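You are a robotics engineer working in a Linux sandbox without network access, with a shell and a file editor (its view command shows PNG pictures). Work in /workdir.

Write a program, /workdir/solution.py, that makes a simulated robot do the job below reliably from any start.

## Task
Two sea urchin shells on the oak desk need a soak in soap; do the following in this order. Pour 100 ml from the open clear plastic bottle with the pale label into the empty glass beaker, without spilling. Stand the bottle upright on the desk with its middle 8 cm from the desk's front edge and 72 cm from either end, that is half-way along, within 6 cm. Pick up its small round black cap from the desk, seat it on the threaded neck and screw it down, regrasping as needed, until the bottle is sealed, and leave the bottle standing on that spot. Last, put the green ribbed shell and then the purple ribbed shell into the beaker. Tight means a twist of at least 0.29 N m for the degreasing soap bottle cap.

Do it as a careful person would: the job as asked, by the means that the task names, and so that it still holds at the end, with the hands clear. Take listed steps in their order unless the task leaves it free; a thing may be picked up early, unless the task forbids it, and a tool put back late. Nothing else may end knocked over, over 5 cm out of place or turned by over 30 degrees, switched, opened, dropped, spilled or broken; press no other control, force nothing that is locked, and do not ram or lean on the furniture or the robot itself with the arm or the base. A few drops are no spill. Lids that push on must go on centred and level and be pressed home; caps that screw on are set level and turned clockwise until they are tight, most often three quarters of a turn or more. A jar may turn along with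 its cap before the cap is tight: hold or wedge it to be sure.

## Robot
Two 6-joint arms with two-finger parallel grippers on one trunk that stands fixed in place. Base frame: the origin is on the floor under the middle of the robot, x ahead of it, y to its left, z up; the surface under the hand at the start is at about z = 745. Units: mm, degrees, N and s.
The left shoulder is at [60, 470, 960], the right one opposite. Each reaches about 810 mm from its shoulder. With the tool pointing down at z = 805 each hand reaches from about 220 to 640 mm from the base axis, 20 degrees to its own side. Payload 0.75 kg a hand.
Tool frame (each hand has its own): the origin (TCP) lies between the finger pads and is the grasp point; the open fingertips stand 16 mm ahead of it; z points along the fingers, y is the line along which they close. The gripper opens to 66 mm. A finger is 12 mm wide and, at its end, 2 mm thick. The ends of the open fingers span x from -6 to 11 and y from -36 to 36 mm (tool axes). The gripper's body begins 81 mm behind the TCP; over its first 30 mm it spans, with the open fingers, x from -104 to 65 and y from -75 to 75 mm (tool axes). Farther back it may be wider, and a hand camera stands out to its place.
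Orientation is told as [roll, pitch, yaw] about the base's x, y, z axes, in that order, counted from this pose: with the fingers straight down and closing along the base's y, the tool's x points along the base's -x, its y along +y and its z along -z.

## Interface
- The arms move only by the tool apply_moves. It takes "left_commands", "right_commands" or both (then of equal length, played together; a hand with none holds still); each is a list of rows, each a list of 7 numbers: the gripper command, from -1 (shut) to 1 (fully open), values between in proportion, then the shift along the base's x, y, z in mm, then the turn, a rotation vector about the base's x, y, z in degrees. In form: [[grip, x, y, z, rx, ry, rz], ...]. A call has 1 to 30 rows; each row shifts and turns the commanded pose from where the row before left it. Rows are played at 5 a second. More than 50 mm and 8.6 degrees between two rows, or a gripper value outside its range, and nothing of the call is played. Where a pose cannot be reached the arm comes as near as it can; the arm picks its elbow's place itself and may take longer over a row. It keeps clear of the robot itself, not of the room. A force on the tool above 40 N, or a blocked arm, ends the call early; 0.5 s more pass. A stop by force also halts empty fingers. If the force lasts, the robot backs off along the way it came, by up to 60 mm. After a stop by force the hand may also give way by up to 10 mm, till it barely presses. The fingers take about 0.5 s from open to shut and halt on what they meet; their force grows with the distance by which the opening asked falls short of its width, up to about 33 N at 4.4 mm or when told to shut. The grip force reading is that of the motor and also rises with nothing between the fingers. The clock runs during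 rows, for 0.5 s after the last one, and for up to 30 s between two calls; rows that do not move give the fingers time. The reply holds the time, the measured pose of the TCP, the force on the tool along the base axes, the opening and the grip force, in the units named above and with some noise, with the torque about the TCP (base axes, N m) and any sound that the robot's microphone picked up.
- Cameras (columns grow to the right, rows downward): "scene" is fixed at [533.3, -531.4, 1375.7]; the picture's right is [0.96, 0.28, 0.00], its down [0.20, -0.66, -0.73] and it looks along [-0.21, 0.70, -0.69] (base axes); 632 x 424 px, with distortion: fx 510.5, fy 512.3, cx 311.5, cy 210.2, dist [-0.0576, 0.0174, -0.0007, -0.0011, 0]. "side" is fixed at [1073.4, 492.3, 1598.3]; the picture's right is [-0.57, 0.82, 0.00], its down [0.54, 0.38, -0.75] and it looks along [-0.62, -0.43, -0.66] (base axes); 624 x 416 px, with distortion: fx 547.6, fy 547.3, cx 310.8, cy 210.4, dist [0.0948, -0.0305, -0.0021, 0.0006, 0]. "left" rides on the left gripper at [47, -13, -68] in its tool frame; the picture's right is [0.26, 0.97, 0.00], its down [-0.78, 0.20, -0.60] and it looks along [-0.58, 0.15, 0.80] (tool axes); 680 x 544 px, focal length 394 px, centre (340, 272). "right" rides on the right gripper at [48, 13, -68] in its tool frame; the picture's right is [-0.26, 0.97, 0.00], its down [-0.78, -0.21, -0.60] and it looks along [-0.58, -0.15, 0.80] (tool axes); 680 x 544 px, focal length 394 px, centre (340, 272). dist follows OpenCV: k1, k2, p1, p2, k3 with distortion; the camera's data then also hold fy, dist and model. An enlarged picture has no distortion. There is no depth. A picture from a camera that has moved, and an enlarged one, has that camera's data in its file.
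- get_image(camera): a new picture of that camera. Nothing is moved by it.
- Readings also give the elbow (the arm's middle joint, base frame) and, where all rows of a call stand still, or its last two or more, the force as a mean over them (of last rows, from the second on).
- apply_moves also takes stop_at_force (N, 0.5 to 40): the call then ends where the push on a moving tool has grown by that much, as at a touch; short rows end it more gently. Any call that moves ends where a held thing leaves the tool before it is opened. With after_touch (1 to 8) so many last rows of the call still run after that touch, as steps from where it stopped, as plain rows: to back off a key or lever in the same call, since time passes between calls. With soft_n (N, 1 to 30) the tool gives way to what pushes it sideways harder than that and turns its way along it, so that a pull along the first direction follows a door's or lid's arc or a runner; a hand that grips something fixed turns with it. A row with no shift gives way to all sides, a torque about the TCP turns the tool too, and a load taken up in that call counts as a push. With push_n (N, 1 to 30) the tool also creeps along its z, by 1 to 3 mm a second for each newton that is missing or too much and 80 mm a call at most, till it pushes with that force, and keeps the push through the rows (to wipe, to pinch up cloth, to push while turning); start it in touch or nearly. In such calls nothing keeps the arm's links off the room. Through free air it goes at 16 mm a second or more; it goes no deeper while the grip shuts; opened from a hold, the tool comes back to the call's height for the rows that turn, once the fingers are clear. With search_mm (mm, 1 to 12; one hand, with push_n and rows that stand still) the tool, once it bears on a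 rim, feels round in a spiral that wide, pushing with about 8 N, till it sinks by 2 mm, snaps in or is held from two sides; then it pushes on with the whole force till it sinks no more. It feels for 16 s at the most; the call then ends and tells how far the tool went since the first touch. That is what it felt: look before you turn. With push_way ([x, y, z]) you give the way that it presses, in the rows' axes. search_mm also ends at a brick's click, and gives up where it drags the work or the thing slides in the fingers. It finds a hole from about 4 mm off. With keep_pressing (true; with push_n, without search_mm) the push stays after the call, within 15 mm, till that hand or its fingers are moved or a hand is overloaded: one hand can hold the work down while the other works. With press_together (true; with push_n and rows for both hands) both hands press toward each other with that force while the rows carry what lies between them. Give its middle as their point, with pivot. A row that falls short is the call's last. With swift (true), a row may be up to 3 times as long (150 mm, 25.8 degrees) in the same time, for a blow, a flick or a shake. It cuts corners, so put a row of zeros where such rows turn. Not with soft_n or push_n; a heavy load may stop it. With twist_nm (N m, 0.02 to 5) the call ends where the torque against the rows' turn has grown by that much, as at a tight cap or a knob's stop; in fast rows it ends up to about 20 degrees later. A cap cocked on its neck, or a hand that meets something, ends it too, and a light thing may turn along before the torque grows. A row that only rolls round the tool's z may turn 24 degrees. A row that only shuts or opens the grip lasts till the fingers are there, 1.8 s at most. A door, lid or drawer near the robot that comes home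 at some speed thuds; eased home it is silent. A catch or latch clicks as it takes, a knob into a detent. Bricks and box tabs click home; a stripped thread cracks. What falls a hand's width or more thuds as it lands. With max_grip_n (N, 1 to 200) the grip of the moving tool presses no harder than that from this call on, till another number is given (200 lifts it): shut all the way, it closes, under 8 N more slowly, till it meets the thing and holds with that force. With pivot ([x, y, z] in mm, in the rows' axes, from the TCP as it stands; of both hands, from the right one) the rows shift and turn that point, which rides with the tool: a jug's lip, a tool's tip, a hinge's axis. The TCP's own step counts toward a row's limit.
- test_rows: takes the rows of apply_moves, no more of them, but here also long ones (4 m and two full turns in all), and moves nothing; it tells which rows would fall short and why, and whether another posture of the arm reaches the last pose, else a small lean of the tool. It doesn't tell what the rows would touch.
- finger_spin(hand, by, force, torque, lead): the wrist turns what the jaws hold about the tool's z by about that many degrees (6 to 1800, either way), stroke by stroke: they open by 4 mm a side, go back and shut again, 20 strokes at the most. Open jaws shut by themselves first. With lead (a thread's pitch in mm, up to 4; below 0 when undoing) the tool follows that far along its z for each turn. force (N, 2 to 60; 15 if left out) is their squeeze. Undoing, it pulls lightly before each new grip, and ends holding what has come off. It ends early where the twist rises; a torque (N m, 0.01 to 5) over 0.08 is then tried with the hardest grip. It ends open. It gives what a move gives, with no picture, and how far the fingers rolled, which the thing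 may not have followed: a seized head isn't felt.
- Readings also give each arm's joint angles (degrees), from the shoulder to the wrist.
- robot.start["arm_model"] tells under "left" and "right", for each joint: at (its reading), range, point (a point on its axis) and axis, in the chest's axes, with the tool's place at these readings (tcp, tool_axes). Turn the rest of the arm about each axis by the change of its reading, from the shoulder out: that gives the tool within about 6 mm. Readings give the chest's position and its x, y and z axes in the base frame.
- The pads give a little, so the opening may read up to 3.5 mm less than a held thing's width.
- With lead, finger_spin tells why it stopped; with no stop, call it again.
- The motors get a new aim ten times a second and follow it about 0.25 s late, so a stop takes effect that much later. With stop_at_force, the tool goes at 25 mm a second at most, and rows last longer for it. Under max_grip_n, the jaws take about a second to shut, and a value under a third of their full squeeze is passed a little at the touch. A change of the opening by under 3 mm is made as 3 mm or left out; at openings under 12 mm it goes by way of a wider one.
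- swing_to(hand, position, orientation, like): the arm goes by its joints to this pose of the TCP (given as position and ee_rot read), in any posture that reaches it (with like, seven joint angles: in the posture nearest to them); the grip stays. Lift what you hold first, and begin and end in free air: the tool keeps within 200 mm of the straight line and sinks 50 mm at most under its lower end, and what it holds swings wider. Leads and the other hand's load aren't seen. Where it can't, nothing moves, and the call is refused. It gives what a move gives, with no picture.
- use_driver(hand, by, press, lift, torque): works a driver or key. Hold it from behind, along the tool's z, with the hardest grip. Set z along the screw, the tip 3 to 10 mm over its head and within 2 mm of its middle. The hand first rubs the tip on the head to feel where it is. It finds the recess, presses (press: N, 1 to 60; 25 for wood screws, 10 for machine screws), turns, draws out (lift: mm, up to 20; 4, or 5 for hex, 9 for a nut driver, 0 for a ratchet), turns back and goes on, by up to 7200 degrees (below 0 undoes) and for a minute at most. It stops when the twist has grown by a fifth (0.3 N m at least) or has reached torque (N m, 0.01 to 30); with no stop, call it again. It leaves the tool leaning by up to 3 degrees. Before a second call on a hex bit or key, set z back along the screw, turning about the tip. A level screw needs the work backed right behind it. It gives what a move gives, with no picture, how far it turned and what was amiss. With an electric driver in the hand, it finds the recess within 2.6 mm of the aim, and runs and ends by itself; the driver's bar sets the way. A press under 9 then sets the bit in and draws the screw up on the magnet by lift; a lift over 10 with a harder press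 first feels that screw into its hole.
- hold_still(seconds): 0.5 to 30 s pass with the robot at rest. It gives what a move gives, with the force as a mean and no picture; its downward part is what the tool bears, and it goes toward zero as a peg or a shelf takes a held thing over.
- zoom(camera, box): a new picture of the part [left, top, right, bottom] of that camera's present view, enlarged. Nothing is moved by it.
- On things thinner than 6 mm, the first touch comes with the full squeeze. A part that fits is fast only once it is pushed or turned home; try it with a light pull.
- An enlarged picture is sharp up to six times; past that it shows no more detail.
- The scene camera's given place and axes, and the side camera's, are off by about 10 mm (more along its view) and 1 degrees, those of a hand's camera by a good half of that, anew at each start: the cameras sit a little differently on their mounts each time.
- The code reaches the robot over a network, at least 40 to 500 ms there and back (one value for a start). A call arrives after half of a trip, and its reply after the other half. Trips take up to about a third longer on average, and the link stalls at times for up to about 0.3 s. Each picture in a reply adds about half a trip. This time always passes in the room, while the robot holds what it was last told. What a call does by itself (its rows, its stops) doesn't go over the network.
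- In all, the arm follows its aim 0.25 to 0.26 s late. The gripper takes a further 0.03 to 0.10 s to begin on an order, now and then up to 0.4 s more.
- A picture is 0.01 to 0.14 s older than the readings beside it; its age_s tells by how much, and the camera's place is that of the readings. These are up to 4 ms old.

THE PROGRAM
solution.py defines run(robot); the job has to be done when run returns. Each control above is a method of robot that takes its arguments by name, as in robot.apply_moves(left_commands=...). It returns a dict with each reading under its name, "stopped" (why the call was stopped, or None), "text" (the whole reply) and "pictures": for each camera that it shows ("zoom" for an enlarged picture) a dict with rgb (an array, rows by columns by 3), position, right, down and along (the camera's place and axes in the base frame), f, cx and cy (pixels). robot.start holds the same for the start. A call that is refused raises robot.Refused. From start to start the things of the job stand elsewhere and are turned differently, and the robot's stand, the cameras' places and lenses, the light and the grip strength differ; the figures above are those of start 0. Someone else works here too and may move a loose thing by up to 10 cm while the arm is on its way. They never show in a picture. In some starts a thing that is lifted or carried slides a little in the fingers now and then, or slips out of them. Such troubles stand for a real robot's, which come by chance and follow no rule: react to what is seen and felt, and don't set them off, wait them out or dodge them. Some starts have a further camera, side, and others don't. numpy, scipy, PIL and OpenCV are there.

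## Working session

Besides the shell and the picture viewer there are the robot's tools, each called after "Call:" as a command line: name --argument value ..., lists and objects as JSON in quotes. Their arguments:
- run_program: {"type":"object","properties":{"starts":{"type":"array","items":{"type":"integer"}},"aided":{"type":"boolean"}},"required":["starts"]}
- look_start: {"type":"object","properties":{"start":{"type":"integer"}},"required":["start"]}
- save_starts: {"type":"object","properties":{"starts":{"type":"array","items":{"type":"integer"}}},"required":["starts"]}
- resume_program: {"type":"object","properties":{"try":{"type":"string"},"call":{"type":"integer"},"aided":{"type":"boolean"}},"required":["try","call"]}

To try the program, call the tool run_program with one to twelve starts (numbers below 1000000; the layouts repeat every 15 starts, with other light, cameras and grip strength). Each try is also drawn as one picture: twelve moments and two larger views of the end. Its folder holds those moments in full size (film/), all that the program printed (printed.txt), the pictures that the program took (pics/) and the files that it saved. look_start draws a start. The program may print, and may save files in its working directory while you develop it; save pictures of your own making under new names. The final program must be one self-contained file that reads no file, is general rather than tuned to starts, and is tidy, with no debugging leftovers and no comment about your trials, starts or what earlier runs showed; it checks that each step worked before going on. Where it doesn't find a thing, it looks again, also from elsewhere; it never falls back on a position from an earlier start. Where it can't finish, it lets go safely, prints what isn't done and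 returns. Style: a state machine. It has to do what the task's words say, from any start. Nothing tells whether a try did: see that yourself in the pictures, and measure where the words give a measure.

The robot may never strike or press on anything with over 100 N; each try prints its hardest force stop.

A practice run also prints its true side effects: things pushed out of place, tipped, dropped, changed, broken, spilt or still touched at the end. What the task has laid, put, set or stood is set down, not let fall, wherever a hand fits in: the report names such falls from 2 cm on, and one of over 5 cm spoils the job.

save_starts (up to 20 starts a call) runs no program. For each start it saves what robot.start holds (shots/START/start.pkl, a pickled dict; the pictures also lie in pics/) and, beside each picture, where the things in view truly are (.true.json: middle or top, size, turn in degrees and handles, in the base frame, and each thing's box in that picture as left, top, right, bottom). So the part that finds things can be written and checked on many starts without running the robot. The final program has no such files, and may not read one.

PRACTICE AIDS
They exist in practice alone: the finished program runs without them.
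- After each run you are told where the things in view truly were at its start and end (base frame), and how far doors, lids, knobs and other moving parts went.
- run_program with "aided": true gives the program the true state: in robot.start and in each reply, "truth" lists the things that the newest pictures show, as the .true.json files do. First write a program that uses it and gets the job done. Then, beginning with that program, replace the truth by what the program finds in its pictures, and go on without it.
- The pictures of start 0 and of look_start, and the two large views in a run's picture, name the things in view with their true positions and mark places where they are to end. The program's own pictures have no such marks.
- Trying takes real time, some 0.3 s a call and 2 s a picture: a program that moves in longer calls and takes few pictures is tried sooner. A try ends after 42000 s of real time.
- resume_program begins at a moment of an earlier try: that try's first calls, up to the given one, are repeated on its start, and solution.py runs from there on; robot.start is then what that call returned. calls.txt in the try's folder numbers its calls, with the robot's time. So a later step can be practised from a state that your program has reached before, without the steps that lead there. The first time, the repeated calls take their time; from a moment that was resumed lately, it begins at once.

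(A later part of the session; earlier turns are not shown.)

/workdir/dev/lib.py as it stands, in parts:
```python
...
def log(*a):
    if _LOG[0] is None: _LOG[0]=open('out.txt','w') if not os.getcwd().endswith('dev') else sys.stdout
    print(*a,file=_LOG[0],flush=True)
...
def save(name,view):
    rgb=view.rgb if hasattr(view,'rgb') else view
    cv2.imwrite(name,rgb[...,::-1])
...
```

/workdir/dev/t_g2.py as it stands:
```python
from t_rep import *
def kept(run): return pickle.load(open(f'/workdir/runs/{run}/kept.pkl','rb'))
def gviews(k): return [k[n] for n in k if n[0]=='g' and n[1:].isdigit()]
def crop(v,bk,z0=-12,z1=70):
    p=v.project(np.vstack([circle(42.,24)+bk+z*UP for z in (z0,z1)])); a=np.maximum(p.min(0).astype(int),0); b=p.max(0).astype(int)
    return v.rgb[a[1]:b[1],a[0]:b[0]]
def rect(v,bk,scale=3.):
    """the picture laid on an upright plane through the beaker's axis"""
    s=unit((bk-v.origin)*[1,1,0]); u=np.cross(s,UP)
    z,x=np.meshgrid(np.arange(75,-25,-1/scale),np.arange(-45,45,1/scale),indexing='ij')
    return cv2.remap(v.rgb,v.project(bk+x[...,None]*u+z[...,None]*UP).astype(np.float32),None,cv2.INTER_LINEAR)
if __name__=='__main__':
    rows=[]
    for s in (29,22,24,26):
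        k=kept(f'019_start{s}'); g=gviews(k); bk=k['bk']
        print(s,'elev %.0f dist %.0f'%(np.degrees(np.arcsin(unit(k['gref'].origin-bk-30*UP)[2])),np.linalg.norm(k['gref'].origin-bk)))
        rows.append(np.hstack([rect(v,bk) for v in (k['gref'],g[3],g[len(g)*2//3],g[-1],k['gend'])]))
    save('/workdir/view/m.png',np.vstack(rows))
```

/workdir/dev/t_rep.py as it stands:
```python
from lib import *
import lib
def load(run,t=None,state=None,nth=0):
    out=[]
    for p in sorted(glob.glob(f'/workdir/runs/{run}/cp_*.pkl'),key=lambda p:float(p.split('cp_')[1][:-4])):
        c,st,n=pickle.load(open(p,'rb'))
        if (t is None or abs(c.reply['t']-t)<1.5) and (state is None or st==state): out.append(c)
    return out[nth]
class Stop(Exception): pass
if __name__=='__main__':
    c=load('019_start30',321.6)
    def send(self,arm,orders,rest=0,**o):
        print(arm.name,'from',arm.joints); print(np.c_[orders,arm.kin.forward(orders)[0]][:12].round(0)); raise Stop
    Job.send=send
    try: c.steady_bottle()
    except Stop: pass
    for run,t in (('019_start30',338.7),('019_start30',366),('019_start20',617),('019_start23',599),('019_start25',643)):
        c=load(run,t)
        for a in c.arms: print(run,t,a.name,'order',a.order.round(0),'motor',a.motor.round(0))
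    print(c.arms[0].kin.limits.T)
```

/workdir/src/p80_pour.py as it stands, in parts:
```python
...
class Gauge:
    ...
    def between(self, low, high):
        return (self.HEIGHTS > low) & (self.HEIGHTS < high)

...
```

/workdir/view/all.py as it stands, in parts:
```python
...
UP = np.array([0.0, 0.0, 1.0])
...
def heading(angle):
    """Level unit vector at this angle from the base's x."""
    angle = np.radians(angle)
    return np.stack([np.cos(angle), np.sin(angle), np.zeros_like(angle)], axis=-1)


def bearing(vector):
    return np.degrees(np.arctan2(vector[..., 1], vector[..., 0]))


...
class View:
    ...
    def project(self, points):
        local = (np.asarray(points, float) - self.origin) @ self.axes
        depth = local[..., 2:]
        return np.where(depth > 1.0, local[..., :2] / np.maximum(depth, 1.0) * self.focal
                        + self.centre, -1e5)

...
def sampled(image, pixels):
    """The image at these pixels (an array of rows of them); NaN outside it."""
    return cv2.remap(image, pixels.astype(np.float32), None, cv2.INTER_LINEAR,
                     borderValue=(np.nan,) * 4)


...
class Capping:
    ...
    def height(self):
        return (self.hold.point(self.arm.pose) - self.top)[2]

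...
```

View /workdir/view/m1.png

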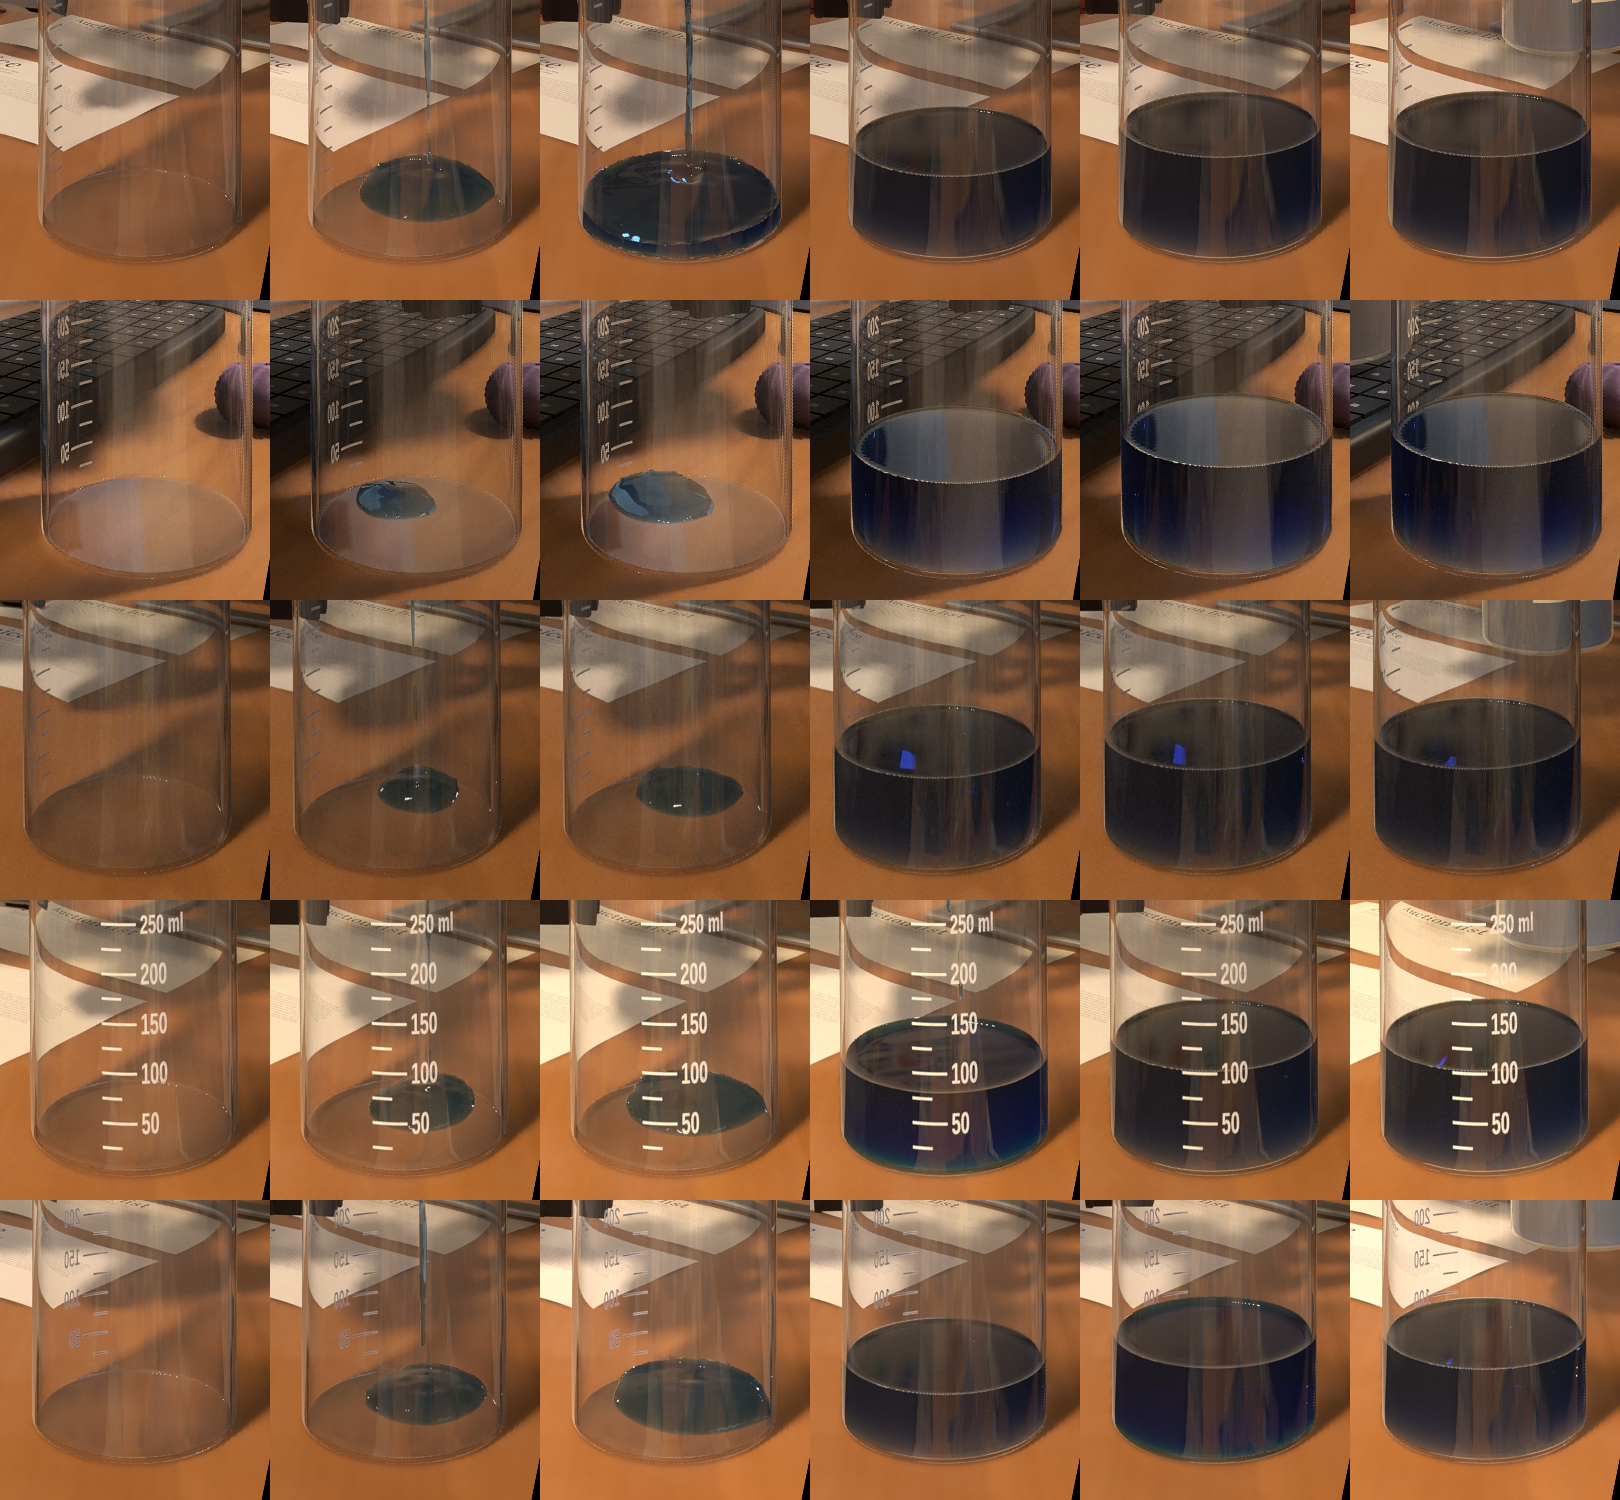

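View /workdir/view/m.png

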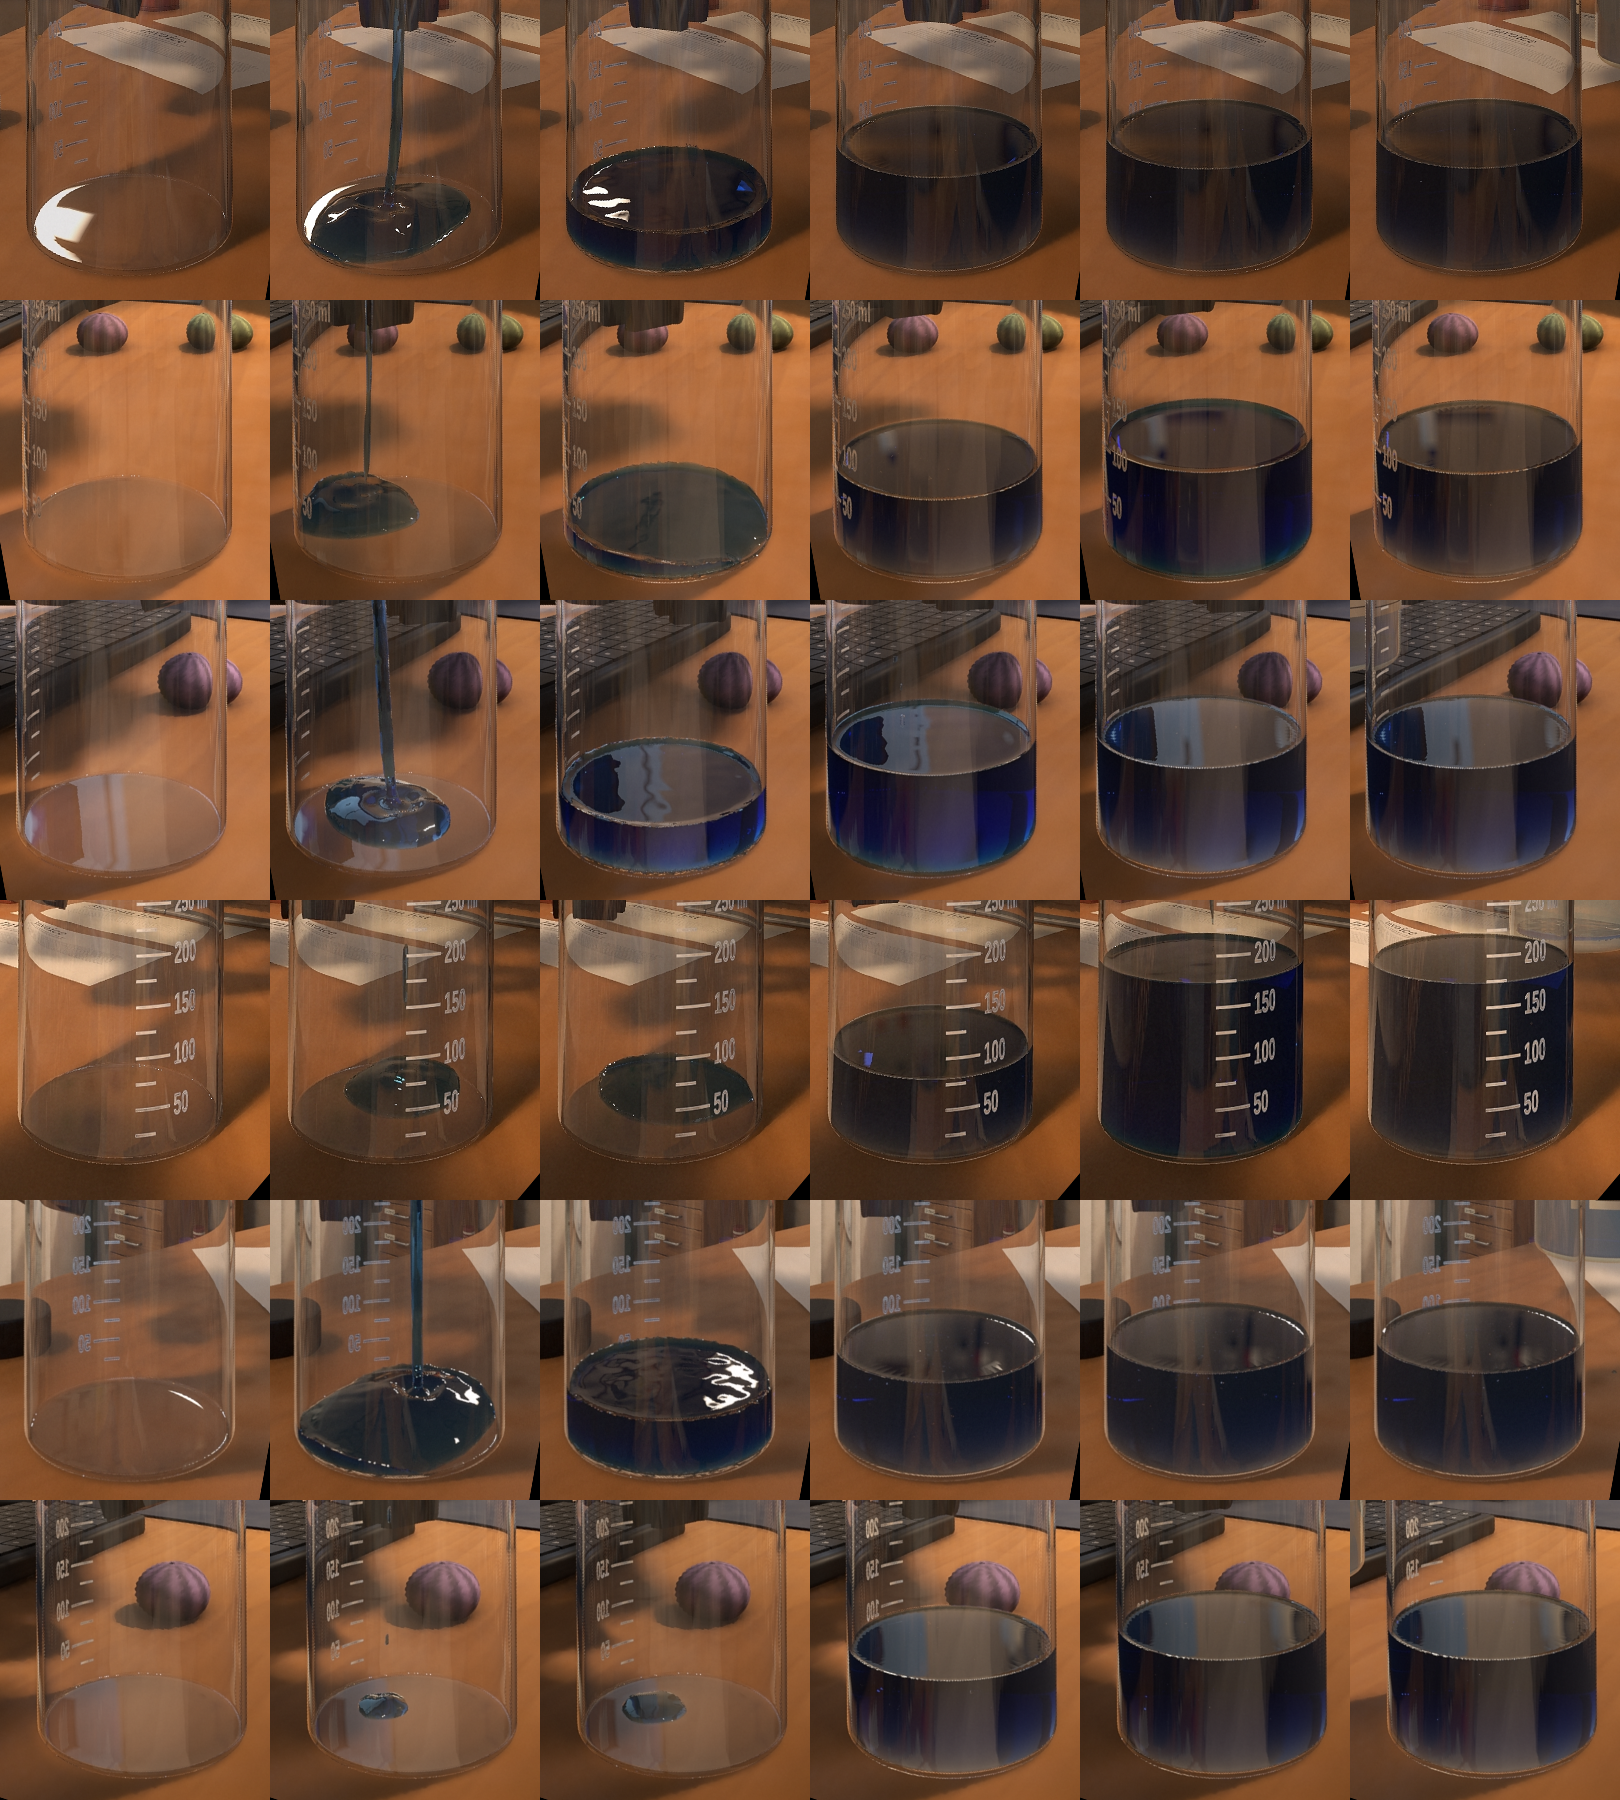

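```bash
cd /workdir/dev; cat > t_g4.py <<'E'
from t_g2 import *
H=np.arange(-10,62,0.2)
def walls(view,foot,dx,img,spread=50,n=41):
    az=bearing(foot-view.origin)
    spokes=heading(az+np.linspace(-spread,spread,n)); 
    rungs=foot+dx*heading(az+90.)+H[:,None,None]*UP
    return np.array([sampled(img,view.project(rungs+w*32.85*spokes)) for w in (-1.,1.)])
if __name__=='__main__':
    rows=[]
    for s in (20,21,22,23,24,25,26,27,29,30,32):
        k=kept(f'019_start{s}'); g=gviews(k); bk=k['bk']; v=k['gend']
        print(s,v.rgb.shape,v.focal[0]/np.linalg.norm(v.origin-bk))
        w=walls(v,bk,0,v.rgb.astype(np.float32),70,141)
        rows.append(np.vstack([w[1][::-1],w[0][::-1,::-1]]))
    im=np.nan_to_num(np.hstack(rows)); im=255*(im/255)**0.6
    save('/workdir/view/m.png',im.astype(np.uint8))
E
python t_g4.py
```

```text
20 (544, 680, 3) 4.42871358603438
21 (544, 680, 3) 4.273689166441721
22 (544, 680, 3) 4.299693551534508
23 (544, 680, 3) 4.400045987147783
24 (544, 680, 3) 4.522451581619778
25 (544, 680, 3) 4.2639569932323855
26 (544, 680, 3) 4.403570336896255
27 (544, 680, 3) 4.288222655095705
29 (544, 680, 3) 3.6618475593207473
30 (544, 680, 3) 4.283210048095176
32 (544, 680, 3) 3.630059619977327
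```

View /workdir/view/m.png

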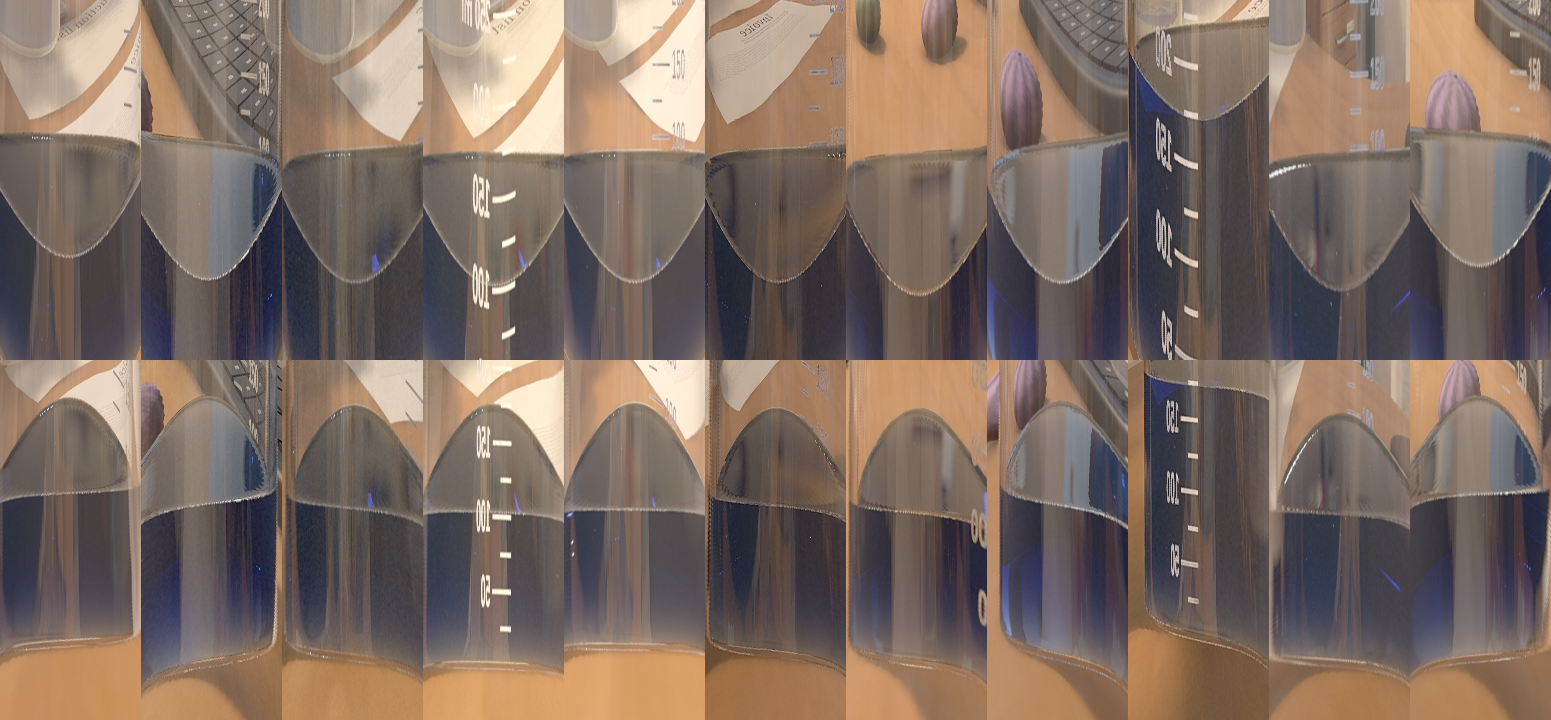

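```bash
cd /workdir/dev; cat > t_g5.py <<'E'
from t_g4 import *
def logs(v): return np.log(cv2.GaussianBlur(v.rgb.astype(np.float32),(0,0),1.0)+8.)
def fit(v,bk):
    L=logs(v); best=None
    for dx in np.arange(-8,8.1,0.5):
        w=walls(v,bk,dx,L); l=w.mean(-1)
        ridge=l[0]-np.maximum(np.roll(l[0],5,0),np.roll(l[0],-5,0))
        sc=np.nanmean(np.tanh(ridge/0.15).clip(0),1)*((H>8)&(H<58))
        if best is None or sc.max()>best[0]: best=(sc.max(),dx,H[sc.argmax()],w)
    return best
ims=[]
for s in (20,21,22,23,24,25,26,27,29,30,32):
    k=kept(f'019_start{s}'); g=gviews(k); bk=k['bk']; v=k['gend']
    sc,dx,h,w=fit(v,bk); print(s,'%.2f %.1f %.1f'%(sc,dx,h))
    col=[]
    for vv in (k['gref'],g[-1],v):
        w=walls(vv,bk,dx,vv.rgb.astype(np.float32),50,41)[0][H<10]
        col.append(cv2.resize(w[::-1],None,fx=3.4,fy=2.5))
    ims.append(np.vstack(col))
im=np.nan_to_num(np.hstack(ims)); im=255*(im/255)**0.6
save('/workdir/view/m.png',im.astype(np.uint8))
E
python t_g5.py
```

```text
20 0.96 -1.5 35.4
21 0.91 -3.5 33.2
22 0.94 3.0 32.2
23 0.66 1.5 31.6
24 0.94 0.0 32.0
25 0.83 3.0 32.8
26 0.70 2.0 31.4
27 0.94 5.0 32.8
29 0.74 4.0 57.0
30 0.81 1.0 31.2
32 0.75 -1.5 35.2
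```

View /workdir/view/m.png

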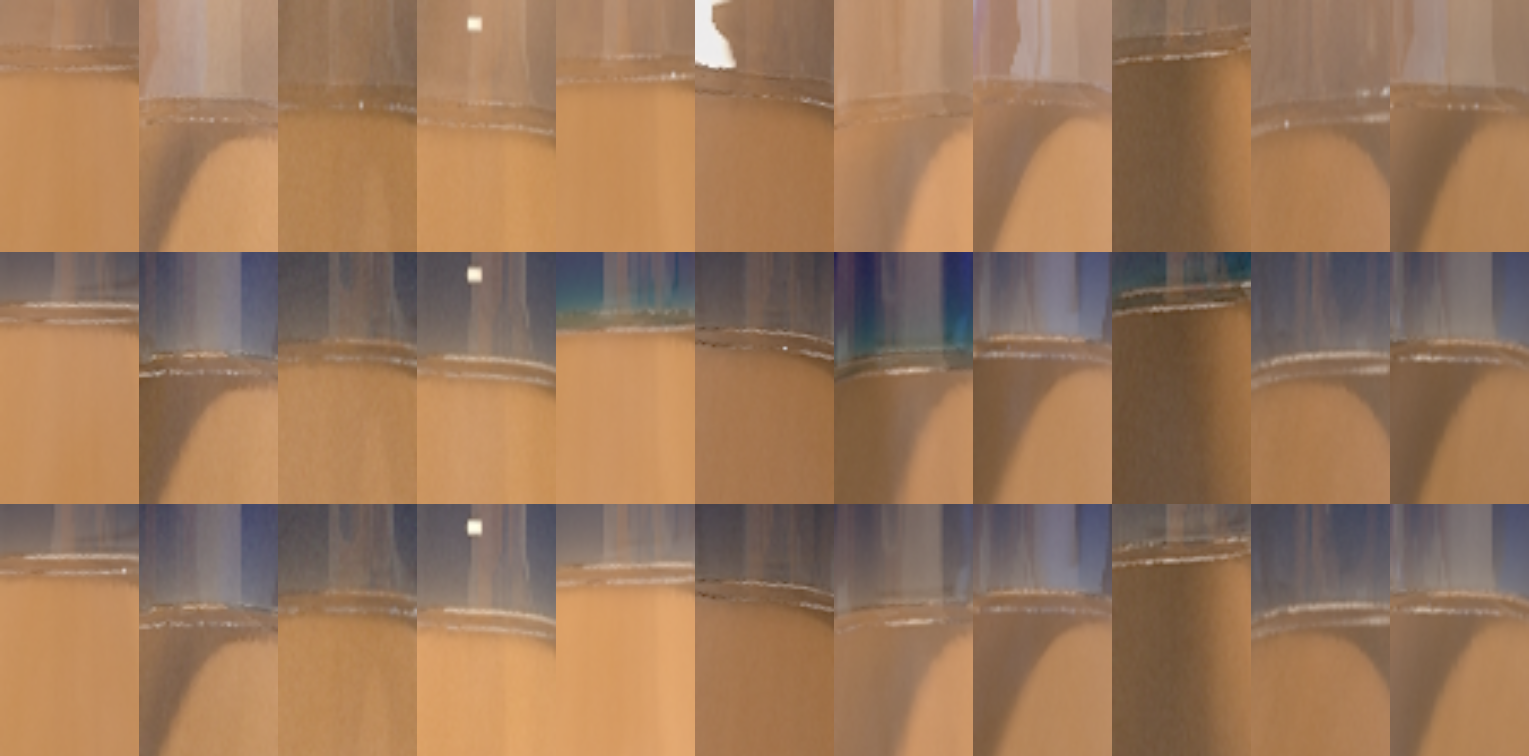

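```bash
cd /workdir/dev; cat > t_g6.py <<'E'
from t_g2 import *
class G:
    RADIUS, ML_PER_MM = 32.85, 3.39
    STEP=0.2
    HEIGHTS = np.arange(-8.0, 66.0, STEP)
    def walls(self,view,foot):
        across=np.linspace(-1,1,33)
        spokes=heading(bearing(foot-view.origin)+42.*across)
        z=self.HEIGHTS[:,None]+np.linspace(-3,3,25)[:,None,None]*across
        rungs=foot+z[...,None]*UP
        logs=np.log(cv2.GaussianBlur(view.rgb.astype(np.float32),(0,0),1.0)+8.)
        return [sampled(logs,view.project((rungs+w*self.RADIUS*spokes).reshape(-1,33,3))).reshape(rungs.shape) for w in (-1,1)]
    def read(self,view,foot):
        near,far=self.walls(view,foot)
        sh=lambda a,mm: np.roll(a,-round(mm/self.STEP),axis=1)
        share=lambda c: np.nan_to_num(np.tanh(c/0.15)).clip(0).mean(-1)
        l=near.mean(-1)
        line=share(l-np.maximum(sh(l,-0.8),sh(l,0.8)))
        base=(line+sh(line,-1.4)).max(0)*(np.abs(self.HEIGHTS-2)<7)
        floor=self.HEIGHTS[base.argmax()]
        edge=share((sh(far,0.8)-sh(far,-0.8))[...,0]-0.03).max(0)
        edge_=ndimage.maximum_filter1d(edge,21)
        sc=(line.max(0)+edge_)*(self.HEIGHTS>floor+6.5)
        k=sc.argmax()
        return floor,base.max(),self.HEIGHTS[k],line.max(0)[k],edge_[k],self.HEIGHTS[k-10+edge[k-10:k+11].argmax()]-self.HEIGHTS[k]
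if __name__=='__main__':
  import time
  for s in map(int,sys.argv[1:]):
    k=kept(f'019_start{s}'); g=[k['gref']]+gviews(k)+[k['gend']]; bk=k['bk']
    t=time.time(); r=np.array([G().read(v,bk) for v in g])
    print('==',s,'%.2fs'%((time.time()-t)/len(g)))
    for n,f,x in (('floor','%4.1f',r[:,0]),('fsc','%4.1f',r[:,1]),('ml','%4.0f',3.39*(r[:,2]-r[:,0])),('line','%4.0f',100*r[:,3]),('edge','%4.0f',100*r[:,4])): print('%5s'%n,''.join(f%y for y in x))
E
python t_g6.py 20 21 22 23 24 25 26 27 29 30 32
```

```text
== 20 0.05s
floor  6.4 6.6 6.6 6.4 6.0 4.6 4.6 6.0 6.0 6.0 6.0 6.0 6.0 6.0 6.0 6.0 6.0 5.8 5.8 6.0 6.0 6.0
  fsc  0.3 0.2 0.2 0.2 0.4 0.3 0.3 0.6 0.2 0.9 1.0 1.0 1.0 1.0 1.0 0.3 1.0 1.0 1.0 1.0 0.9 1.1
   ml  186 171 171  25  22  36  36  66  83  81  81  81  81  81  81  91  89  89 102  99  99 100
 line   12   4   5   6  17  85  86  95  91  97  97  97  97  98  98  94  96  97  93  96  96  96
 edge   68  60  61  96  98  99  99  98 100  99  99  99  99  99  99 100 100 100 100 100 100 100
== 21 0.05s
floor  1.8 1.8 1.8 1.8 1.8 1.8 1.8 1.8 1.6 2.4 2.0 2.0 2.0 1.8 1.8 2.0 2.0 2.0 2.0 2.0 2.0 2.0 2.0 2.0 2.0 2.0
  fsc  0.2 0.2 0.2 0.2 0.2 0.2 0.2 0.2 0.2 0.2 0.6 0.6 0.6 0.5 0.5 0.8 0.8 0.7 0.7 0.6 0.7 0.7 0.6 0.8 0.7 0.6
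   ml  214 214 214 214 214 214 214 214 215 212  44  55  55  83  94  90  90  90  90  98  96  96 108 106 106 106
 line   17  18  17  16  17  16  18  18  17  16  76  66  63  85  64  88  88  87  88  87  91  92  86  89  87  86
 edge  100  73  70  70  70  68  66  60  59  54  93  94  94  77  68  22  22  22  21  83  24  25  85  37  37  49
== 22 0.04s
floor  3.4 3.4 3.6 3.4 3.6 3.6 3.6 3.6 3.6 8.4 2.8 2.8 2.8 3.4 3.2 3.2 3.2 3.2 3.0 3.0 3.2 3.2 3.2
  fsc  0.3 0.2 0.2 0.2 0.2 0.2 0.2 0.2 0.2 0.2 0.6 0.5 0.5 0.2 0.2 0.7 0.6 0.7 0.6 1.2 0.7 0.7 0.7
   ml  170 170 184  22 161 161 163 167 162 142  45  53  54  81  92  90  90  90  90 100  98  98  99
 line    3   4   5   3   3   4   4   3   3   5  91  86  87  94  92  98  98  98  98  90  97  97  92
 edge   43  44  44  48  47  47  50  49  50  44  99 100 100  99 100  93  95  94  94  99  97  96 100
== 23 0.04s
floor  0.0 2.0 2.0 2.0 2.0 2.0 2.0 2.0 2.0 8.4 1.6 1.6 1.6 1.6 1.4 1.4 1.4 1.6 1.4 1.4 1.6 1.4 1.4 1.4 1.6 1.6 1.4
  fsc  0.3 0.2 0.2 0.2 0.2 0.2 0.2 0.2 0.2 0.5 0.6 0.7 1.1 1.1 1.1 1.1 1.1 0.2 1.1 1.1 0.3 1.1 1.1 1.1 1.1 1.1 1.1
   ml  204 197 197 197 197 197 197 197 197 175  49  68  70  70  71  71  71  80  79  79  92  91  91 104 101 102 102
 line   24  26  26  26  26  26  27  27  24  24  70  78  85  85  85  85  85  92  96  96  81  92  92  74  64  63  61
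 edge   59  66  64  66  65  64  65  64  65  69  92  92  94  94  93  93  94  92  89  89  99  97  98 100  99  99 100
== 24 0.04s
floor  5.4 5.6 5.6 5.6 5.6 5.6 5.6 5.6 5.6 5.6 5.8 5.4 5.2 5.2 5.2 5.2 5.4 5.2 5.4 5.2
  fsc  0.4 0.4 0.3 0.3 0.3 0.3 0.3 0.3 0.3 0.3 0.4 0.3 0.8 1.0 1.1 0.5 0.3 0.3 0.6 1.1
   ml  203 202  22  22  22  22  22  22  22  22  27  55  68  66  66  77  78  92  92  92
 line   21  17   8   8   9   8   9   9   9   9  70  91  95  98  98  94  94  92  94  91
 edge   51  31  59  59  59  59  59  59  59  59  46  97  96  98  98  99 100  99 100 100
== 25 0.05s
floor  4.4 4.4 3.6 3.6 3.4 3.8 3.6 3.8 3.8 3.8 3.8 3.8 3.8
  fsc  0.4 0.4 0.5 0.5 0.5 0.7 0.2 0.9 0.9 0.9 0.9 0.9 0.9
   ml  208 208  35  39  39  75  90  89  89 100  98  98  98
 line   23  26  37  38  40  77  85  90  89  86  86  88  86
 edge   43  29 100 100 100 100  99 100 100 100 100 100 100
== 26 0.04s
floor  2.8 3.2 0.8 2.2 2.2 2.2 2.2 2.2 2.2 2.2 2.2 2.2 2.2 2.2 2.0 2.2 2.2 2.2 2.2 2.2 2.2 2.2 2.0 2.0 2.2
  fsc  0.2 0.2 0.4 0.7 0.7 0.7 0.7 0.7 0.7 0.7 0.7 0.7 0.7 0.7 0.8 0.9 0.8 0.8 0.8 0.8 0.8 0.8 0.7 0.7 0.6
   ml  190 212  23  22  22  22  22  22  22  22  22  22  22  32  62  75  74  74  75  75  85  86 102 102  99
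 line    2  10  19  19  18  19  18  19  19  18  18  18  19  56  98  97  84  84  83  84  95  97  84  94  76
 edge   34  41  98 100 100 100 100 100 100 100 100 100 100  95  96  99  99  99  99 100 100 100 100 100 100
== 27 0.05s
floor  3.6 4.0 3.8 3.8 4.2 3.4 3.6 3.6 3.4 3.4 3.6 3.4 3.4 3.6 3.6 3.6 3.6 3.4 3.4 3.2
  fsc  0.2 0.2 0.4 0.5 0.4 0.7 0.6 0.7 0.8 0.9 0.6 0.8 0.8 0.6 0.7 0.8 0.7 0.7 0.8 0.7
   ml  210 210  35  45  44  71  79  78  79  79  85  84  84  94  92  92 102 101 101 102
 line   12  20  53  70  68  82  84  91  91  90  82  92  92  79  91  92  80  92  91  91
 edge  100  74  96  99  99  98  96  62  62  62  96  49  50  87  45  45  80  42  43  66
== 29 0.04s
floor  7.2 7.4 7.4 7.4 7.4 7.4 7.4 7.4 7.4 7.4 7.2 7.4 7.4 7.4 7.4 7.4 7.4 7.4 7.4 7.4 7.2 7.4 7.4 7.4 7.4 7.4 7.4 7.4
  fsc  0.7 0.6 0.6 0.7 0.7 0.7 0.7 0.7 0.7 0.7 0.9 1.1 1.7 1.1 1.1 1.2 1.1 1.2 1.2 1.0 1.6 1.0 1.0 1.1 1.1 1.5 1.5 1.2
   ml  170 170 170 169 169 170 169 169 169  22  38  57  73  77  77  77  77  77  77  85 111 125 134 145 149 164 170 169
 line   15  16  16  16  17  16  17  18  17  14  75  73  78  94  95  94  94  93  93  50  65  79  75  60  70  56  67  70
 edge   56  59  59  59  59  59  58  59  59  66  96  98  99  95  95  96  96  96  96  91  91  99  99  82  82  94  94  92
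== 30 0.04s
floor  0.4 1.6 1.6 1.6 1.6 1.8 1.8 1.8 1.8 1.8 1.8 1.8 1.8 1.8
  fsc  0.6 0.8 0.8 0.8 0.8 0.5 0.5 1.4 1.3 1.3 1.4 1.3 1.3 1.2
   ml  213  22  50  57  57  86  94  91  91  91 102  99  99 100
 line   18  13  40  55  54  67  76  79  77  79  75  75  76  72
 edge   65  75  97 100 100 100 100  99  99  99 100 100 100 100
== 32 0.04s
floor  1.6 1.6 1.6 1.6 1.6 1.6 1.6 1.6 1.6 1.6 1.6 1.6 1.6 1.6 3.0 3.0 3.0 3.0 3.0 3.0 3.0 3.0 3.0 3.0 3.0 3.0 3.0 3.0 3.0 3.0 3.0 3.0 3.0
  fsc  0.2 0.2 0.2 0.2 0.2 0.2 0.2 0.2 0.2 0.2 0.2 0.2 0.2 0.1 0.5 0.5 0.5 0.5 0.7 0.7 1.0 1.0 1.0 1.0 1.0 0.8 0.8 1.0 1.0 0.8 1.0 1.0 0.9
   ml  217 217 217 217 217 216 217 217 217 217 217 217 217 217  37  50  52  52  81  90  89  89  89  89  89 100 101  98  98 111 108 109 109
 line   16  16  17  17  16  16  17  18  17  17  17  17  18  19  70  54  64  65  77  89  84  85  85  85  85  88  90  87  87  80  78  77  78
 edge  100  81  87  87  87  88  87  87  89  89  89  89  89  58  99  99 100 100  81  82  47  47  46  48  46  82  84  53  53  90  57  60  72
```

```bash
cd /workdir; grep -h "^truth" runs/019_start*/out.txt | awk '{print $2,$NF}' | tr '\n' ' ' | sed 's/lifted/\nlifted/g'; cat > /tmp/e1.py <<'E'
from sub import *
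between('src/p80_pour.py','class Gauge:','class Pouring:','''BORE_RADIUS, ML_PER_MM = 32.85, 3.39        # of the beaker


def content_seen(view, foot):
    """How many ml the beaker at foot holds; 0 while there is no more than a puddle.

    On the near wall the surface shows as a thin bright line, and the glass bottom as two.
    On the far wall the dark soap ends sharply at the same height."""
    step, across = 0.2, np.linspace(-1.0, 1.0, 33)
    heights, slants = np.arange(-8.0, 66.0, step), np.linspace(-3.0, 3.0, 25)
    spokes = BORE_RADIUS * heading(bearing(foot - view.origin) + 42.0 * across)
    rungs = foot + (heights[:, None, None] + np.outer(slants, across))[..., None] * UP
    logs = np.log(cv2.GaussianBlur(view.rgb.astype(np.float32), (0, 0), 1.0) + 8.0)
    near, far = (sampled(image, view.project(points).reshape(len(heights), -1, 2))
                 .reshape(rungs.shape[:-1]) for image, points in
                 ((logs.mean(axis=-1), rungs - spokes), (logs[..., 0].copy(), rungs + spokes)))

    def above(values, mm):
        return np.roll(values, -round(mm / step), axis=0)

    def share(contrast):
        return np.nan_to_num(np.tanh(contrast / 0.15)).clip(0.0).mean(axis=-1)

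    line = share(near - np.maximum(above(near, -0.8), above(near, 0.8)))
    edge = share(above(far, 0.8) - above(far, -0.8) - 0.03).max(axis=1)
    bottom = heights[((line + above(line, -1.4)).max(axis=1) * (heights < 11.0)).argmax()]
    score = line.max(axis=1) + 0.5 * ndimage.maximum_filter1d(edge, 21)
    score *= (heights > bottom + 6.5) & (heights < 62.0)
    log("gauge %.1f %.2f" % (bottom, score.max())) if 0 else None
    return ML_PER_MM * (heights[score.argmax()] - bottom) * (score.max() > 0.72)


''')
E
PYTHONPATH=tools python /tmp/e1.py; cat tools/sub.py; cd dev; cat > t_g7.py <<'E'
from t_g2 import *
import lib
for s in sys.argv[1:]:
    k=kept(s); g=[k['gref']]*('gref' in k)+gviews(k)+[k['gend']]; bk=k['bk']
    print(s,' '.join('%.0f'%content_seen(v,bk) for v in g))
E
python t_g7.py 019_start{20,21,22,23,24,25,26,27,29,30,32}
```

```text
lifted 54.1 carried 53.7 tilted 53.7 poured 53.4 
lifted 52.7 carried 52.4 tilted 52.4 poured 52.4 
lifted 53.8 carried 53.8 tilted 53.8 poured 53.5 
lifted 54.1 carried 54.1 tilted 54.1 poured 53.8 
lifted 54.7 carried 54.7 tilted 54.7 poured 54.5 
lifted 54.3 
lifted 54.3 
lifted 54.3 
lifted 54.2 
lifted 54.2 
lifted 54.2 
lifted 54.0 
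lifted 54.2 
lifted 54.3 carried 54.3 tilted 54.3 poured 54.2 
lifted 53.7 carried 53.7 tilted 53.7 poured 53.4 
lifted 53.5 carried 53.5 tilted 53.5 poured 52.5 
lifted 53.8 
lifted 54.7 carried 54.7 tilted 54.0 poured 53.6 
lifted 54.3 
lifted 54.2 
lifted 54.0 
lifted 51.9 
lifted 52.1 
lifted 53.8 
lifted 53.8 
lifted 53.6 carried 53.6 tilted 53.6 poured 53.6 
lifted 53.0 carried 53.0 tilted 53.2 poured 53.0 def sub(p,a,b):
    p='/workdir/'+p
    s=open(p).read(); assert s.count(a)>=1,(p,a); open(p,'w').write(s.replace(a,b,1))
def between(p,a,b,new):
    p='/workdir/'+p
    s=open(p).read(); i=s.index(a); j=s.index(b,i) if b else len(s); open(p,'w').write(s[:i]+new+s[j:])
019_start20 0 0 0 0 0 36 36 66 83 81 81 81 81 81 81 91 89 89 102 99 99 100
019_start21 0 0 0 0 0 0 0 0 0 0 44 55 55 83 94 90 90 90 90 98 96 96 108 106 106 106
019_start22 0 0 0 0 0 0 0 0 0 0 45 53 54 81 92 90 90 90 90 100 98 98 99
019_start23 0 0 0 0 0 0 0 0 0 0 49 68 70 70 71 71 71 80 79 79 92 91 91 104 101 102 102
019_start24 0 0 0 0 0 0 0 0 0 0 27 55 68 66 66 77 78 92 92 92
019_start25 0 0 35 39 39 75 125 89 89 100 98 98 98
019_start26 0 0 0 0 0 0 0 0 0 0 0 0 0 32 62 75 74 74 75 75 85 86 102 102 99
019_start27 0 0 35 45 44 71 79 78 79 79 85 84 84 94 92 92 102 101 101 102
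019_start29 0 0 0 0 0 0 0 0 0 0 38 57 73 77 77 77 77 77 77 85 111 125 134 145 149 164 170 169
019_start30 0 0 50 57 57 86 94 91 91 91 102 99 99 100
019_start32 0 0 0 0 0 0 0 0 0 0 0 0 0 0 37 50 52 52 81 90 89 89 89 89 89 100 101 98 98 111 108 109 109
```

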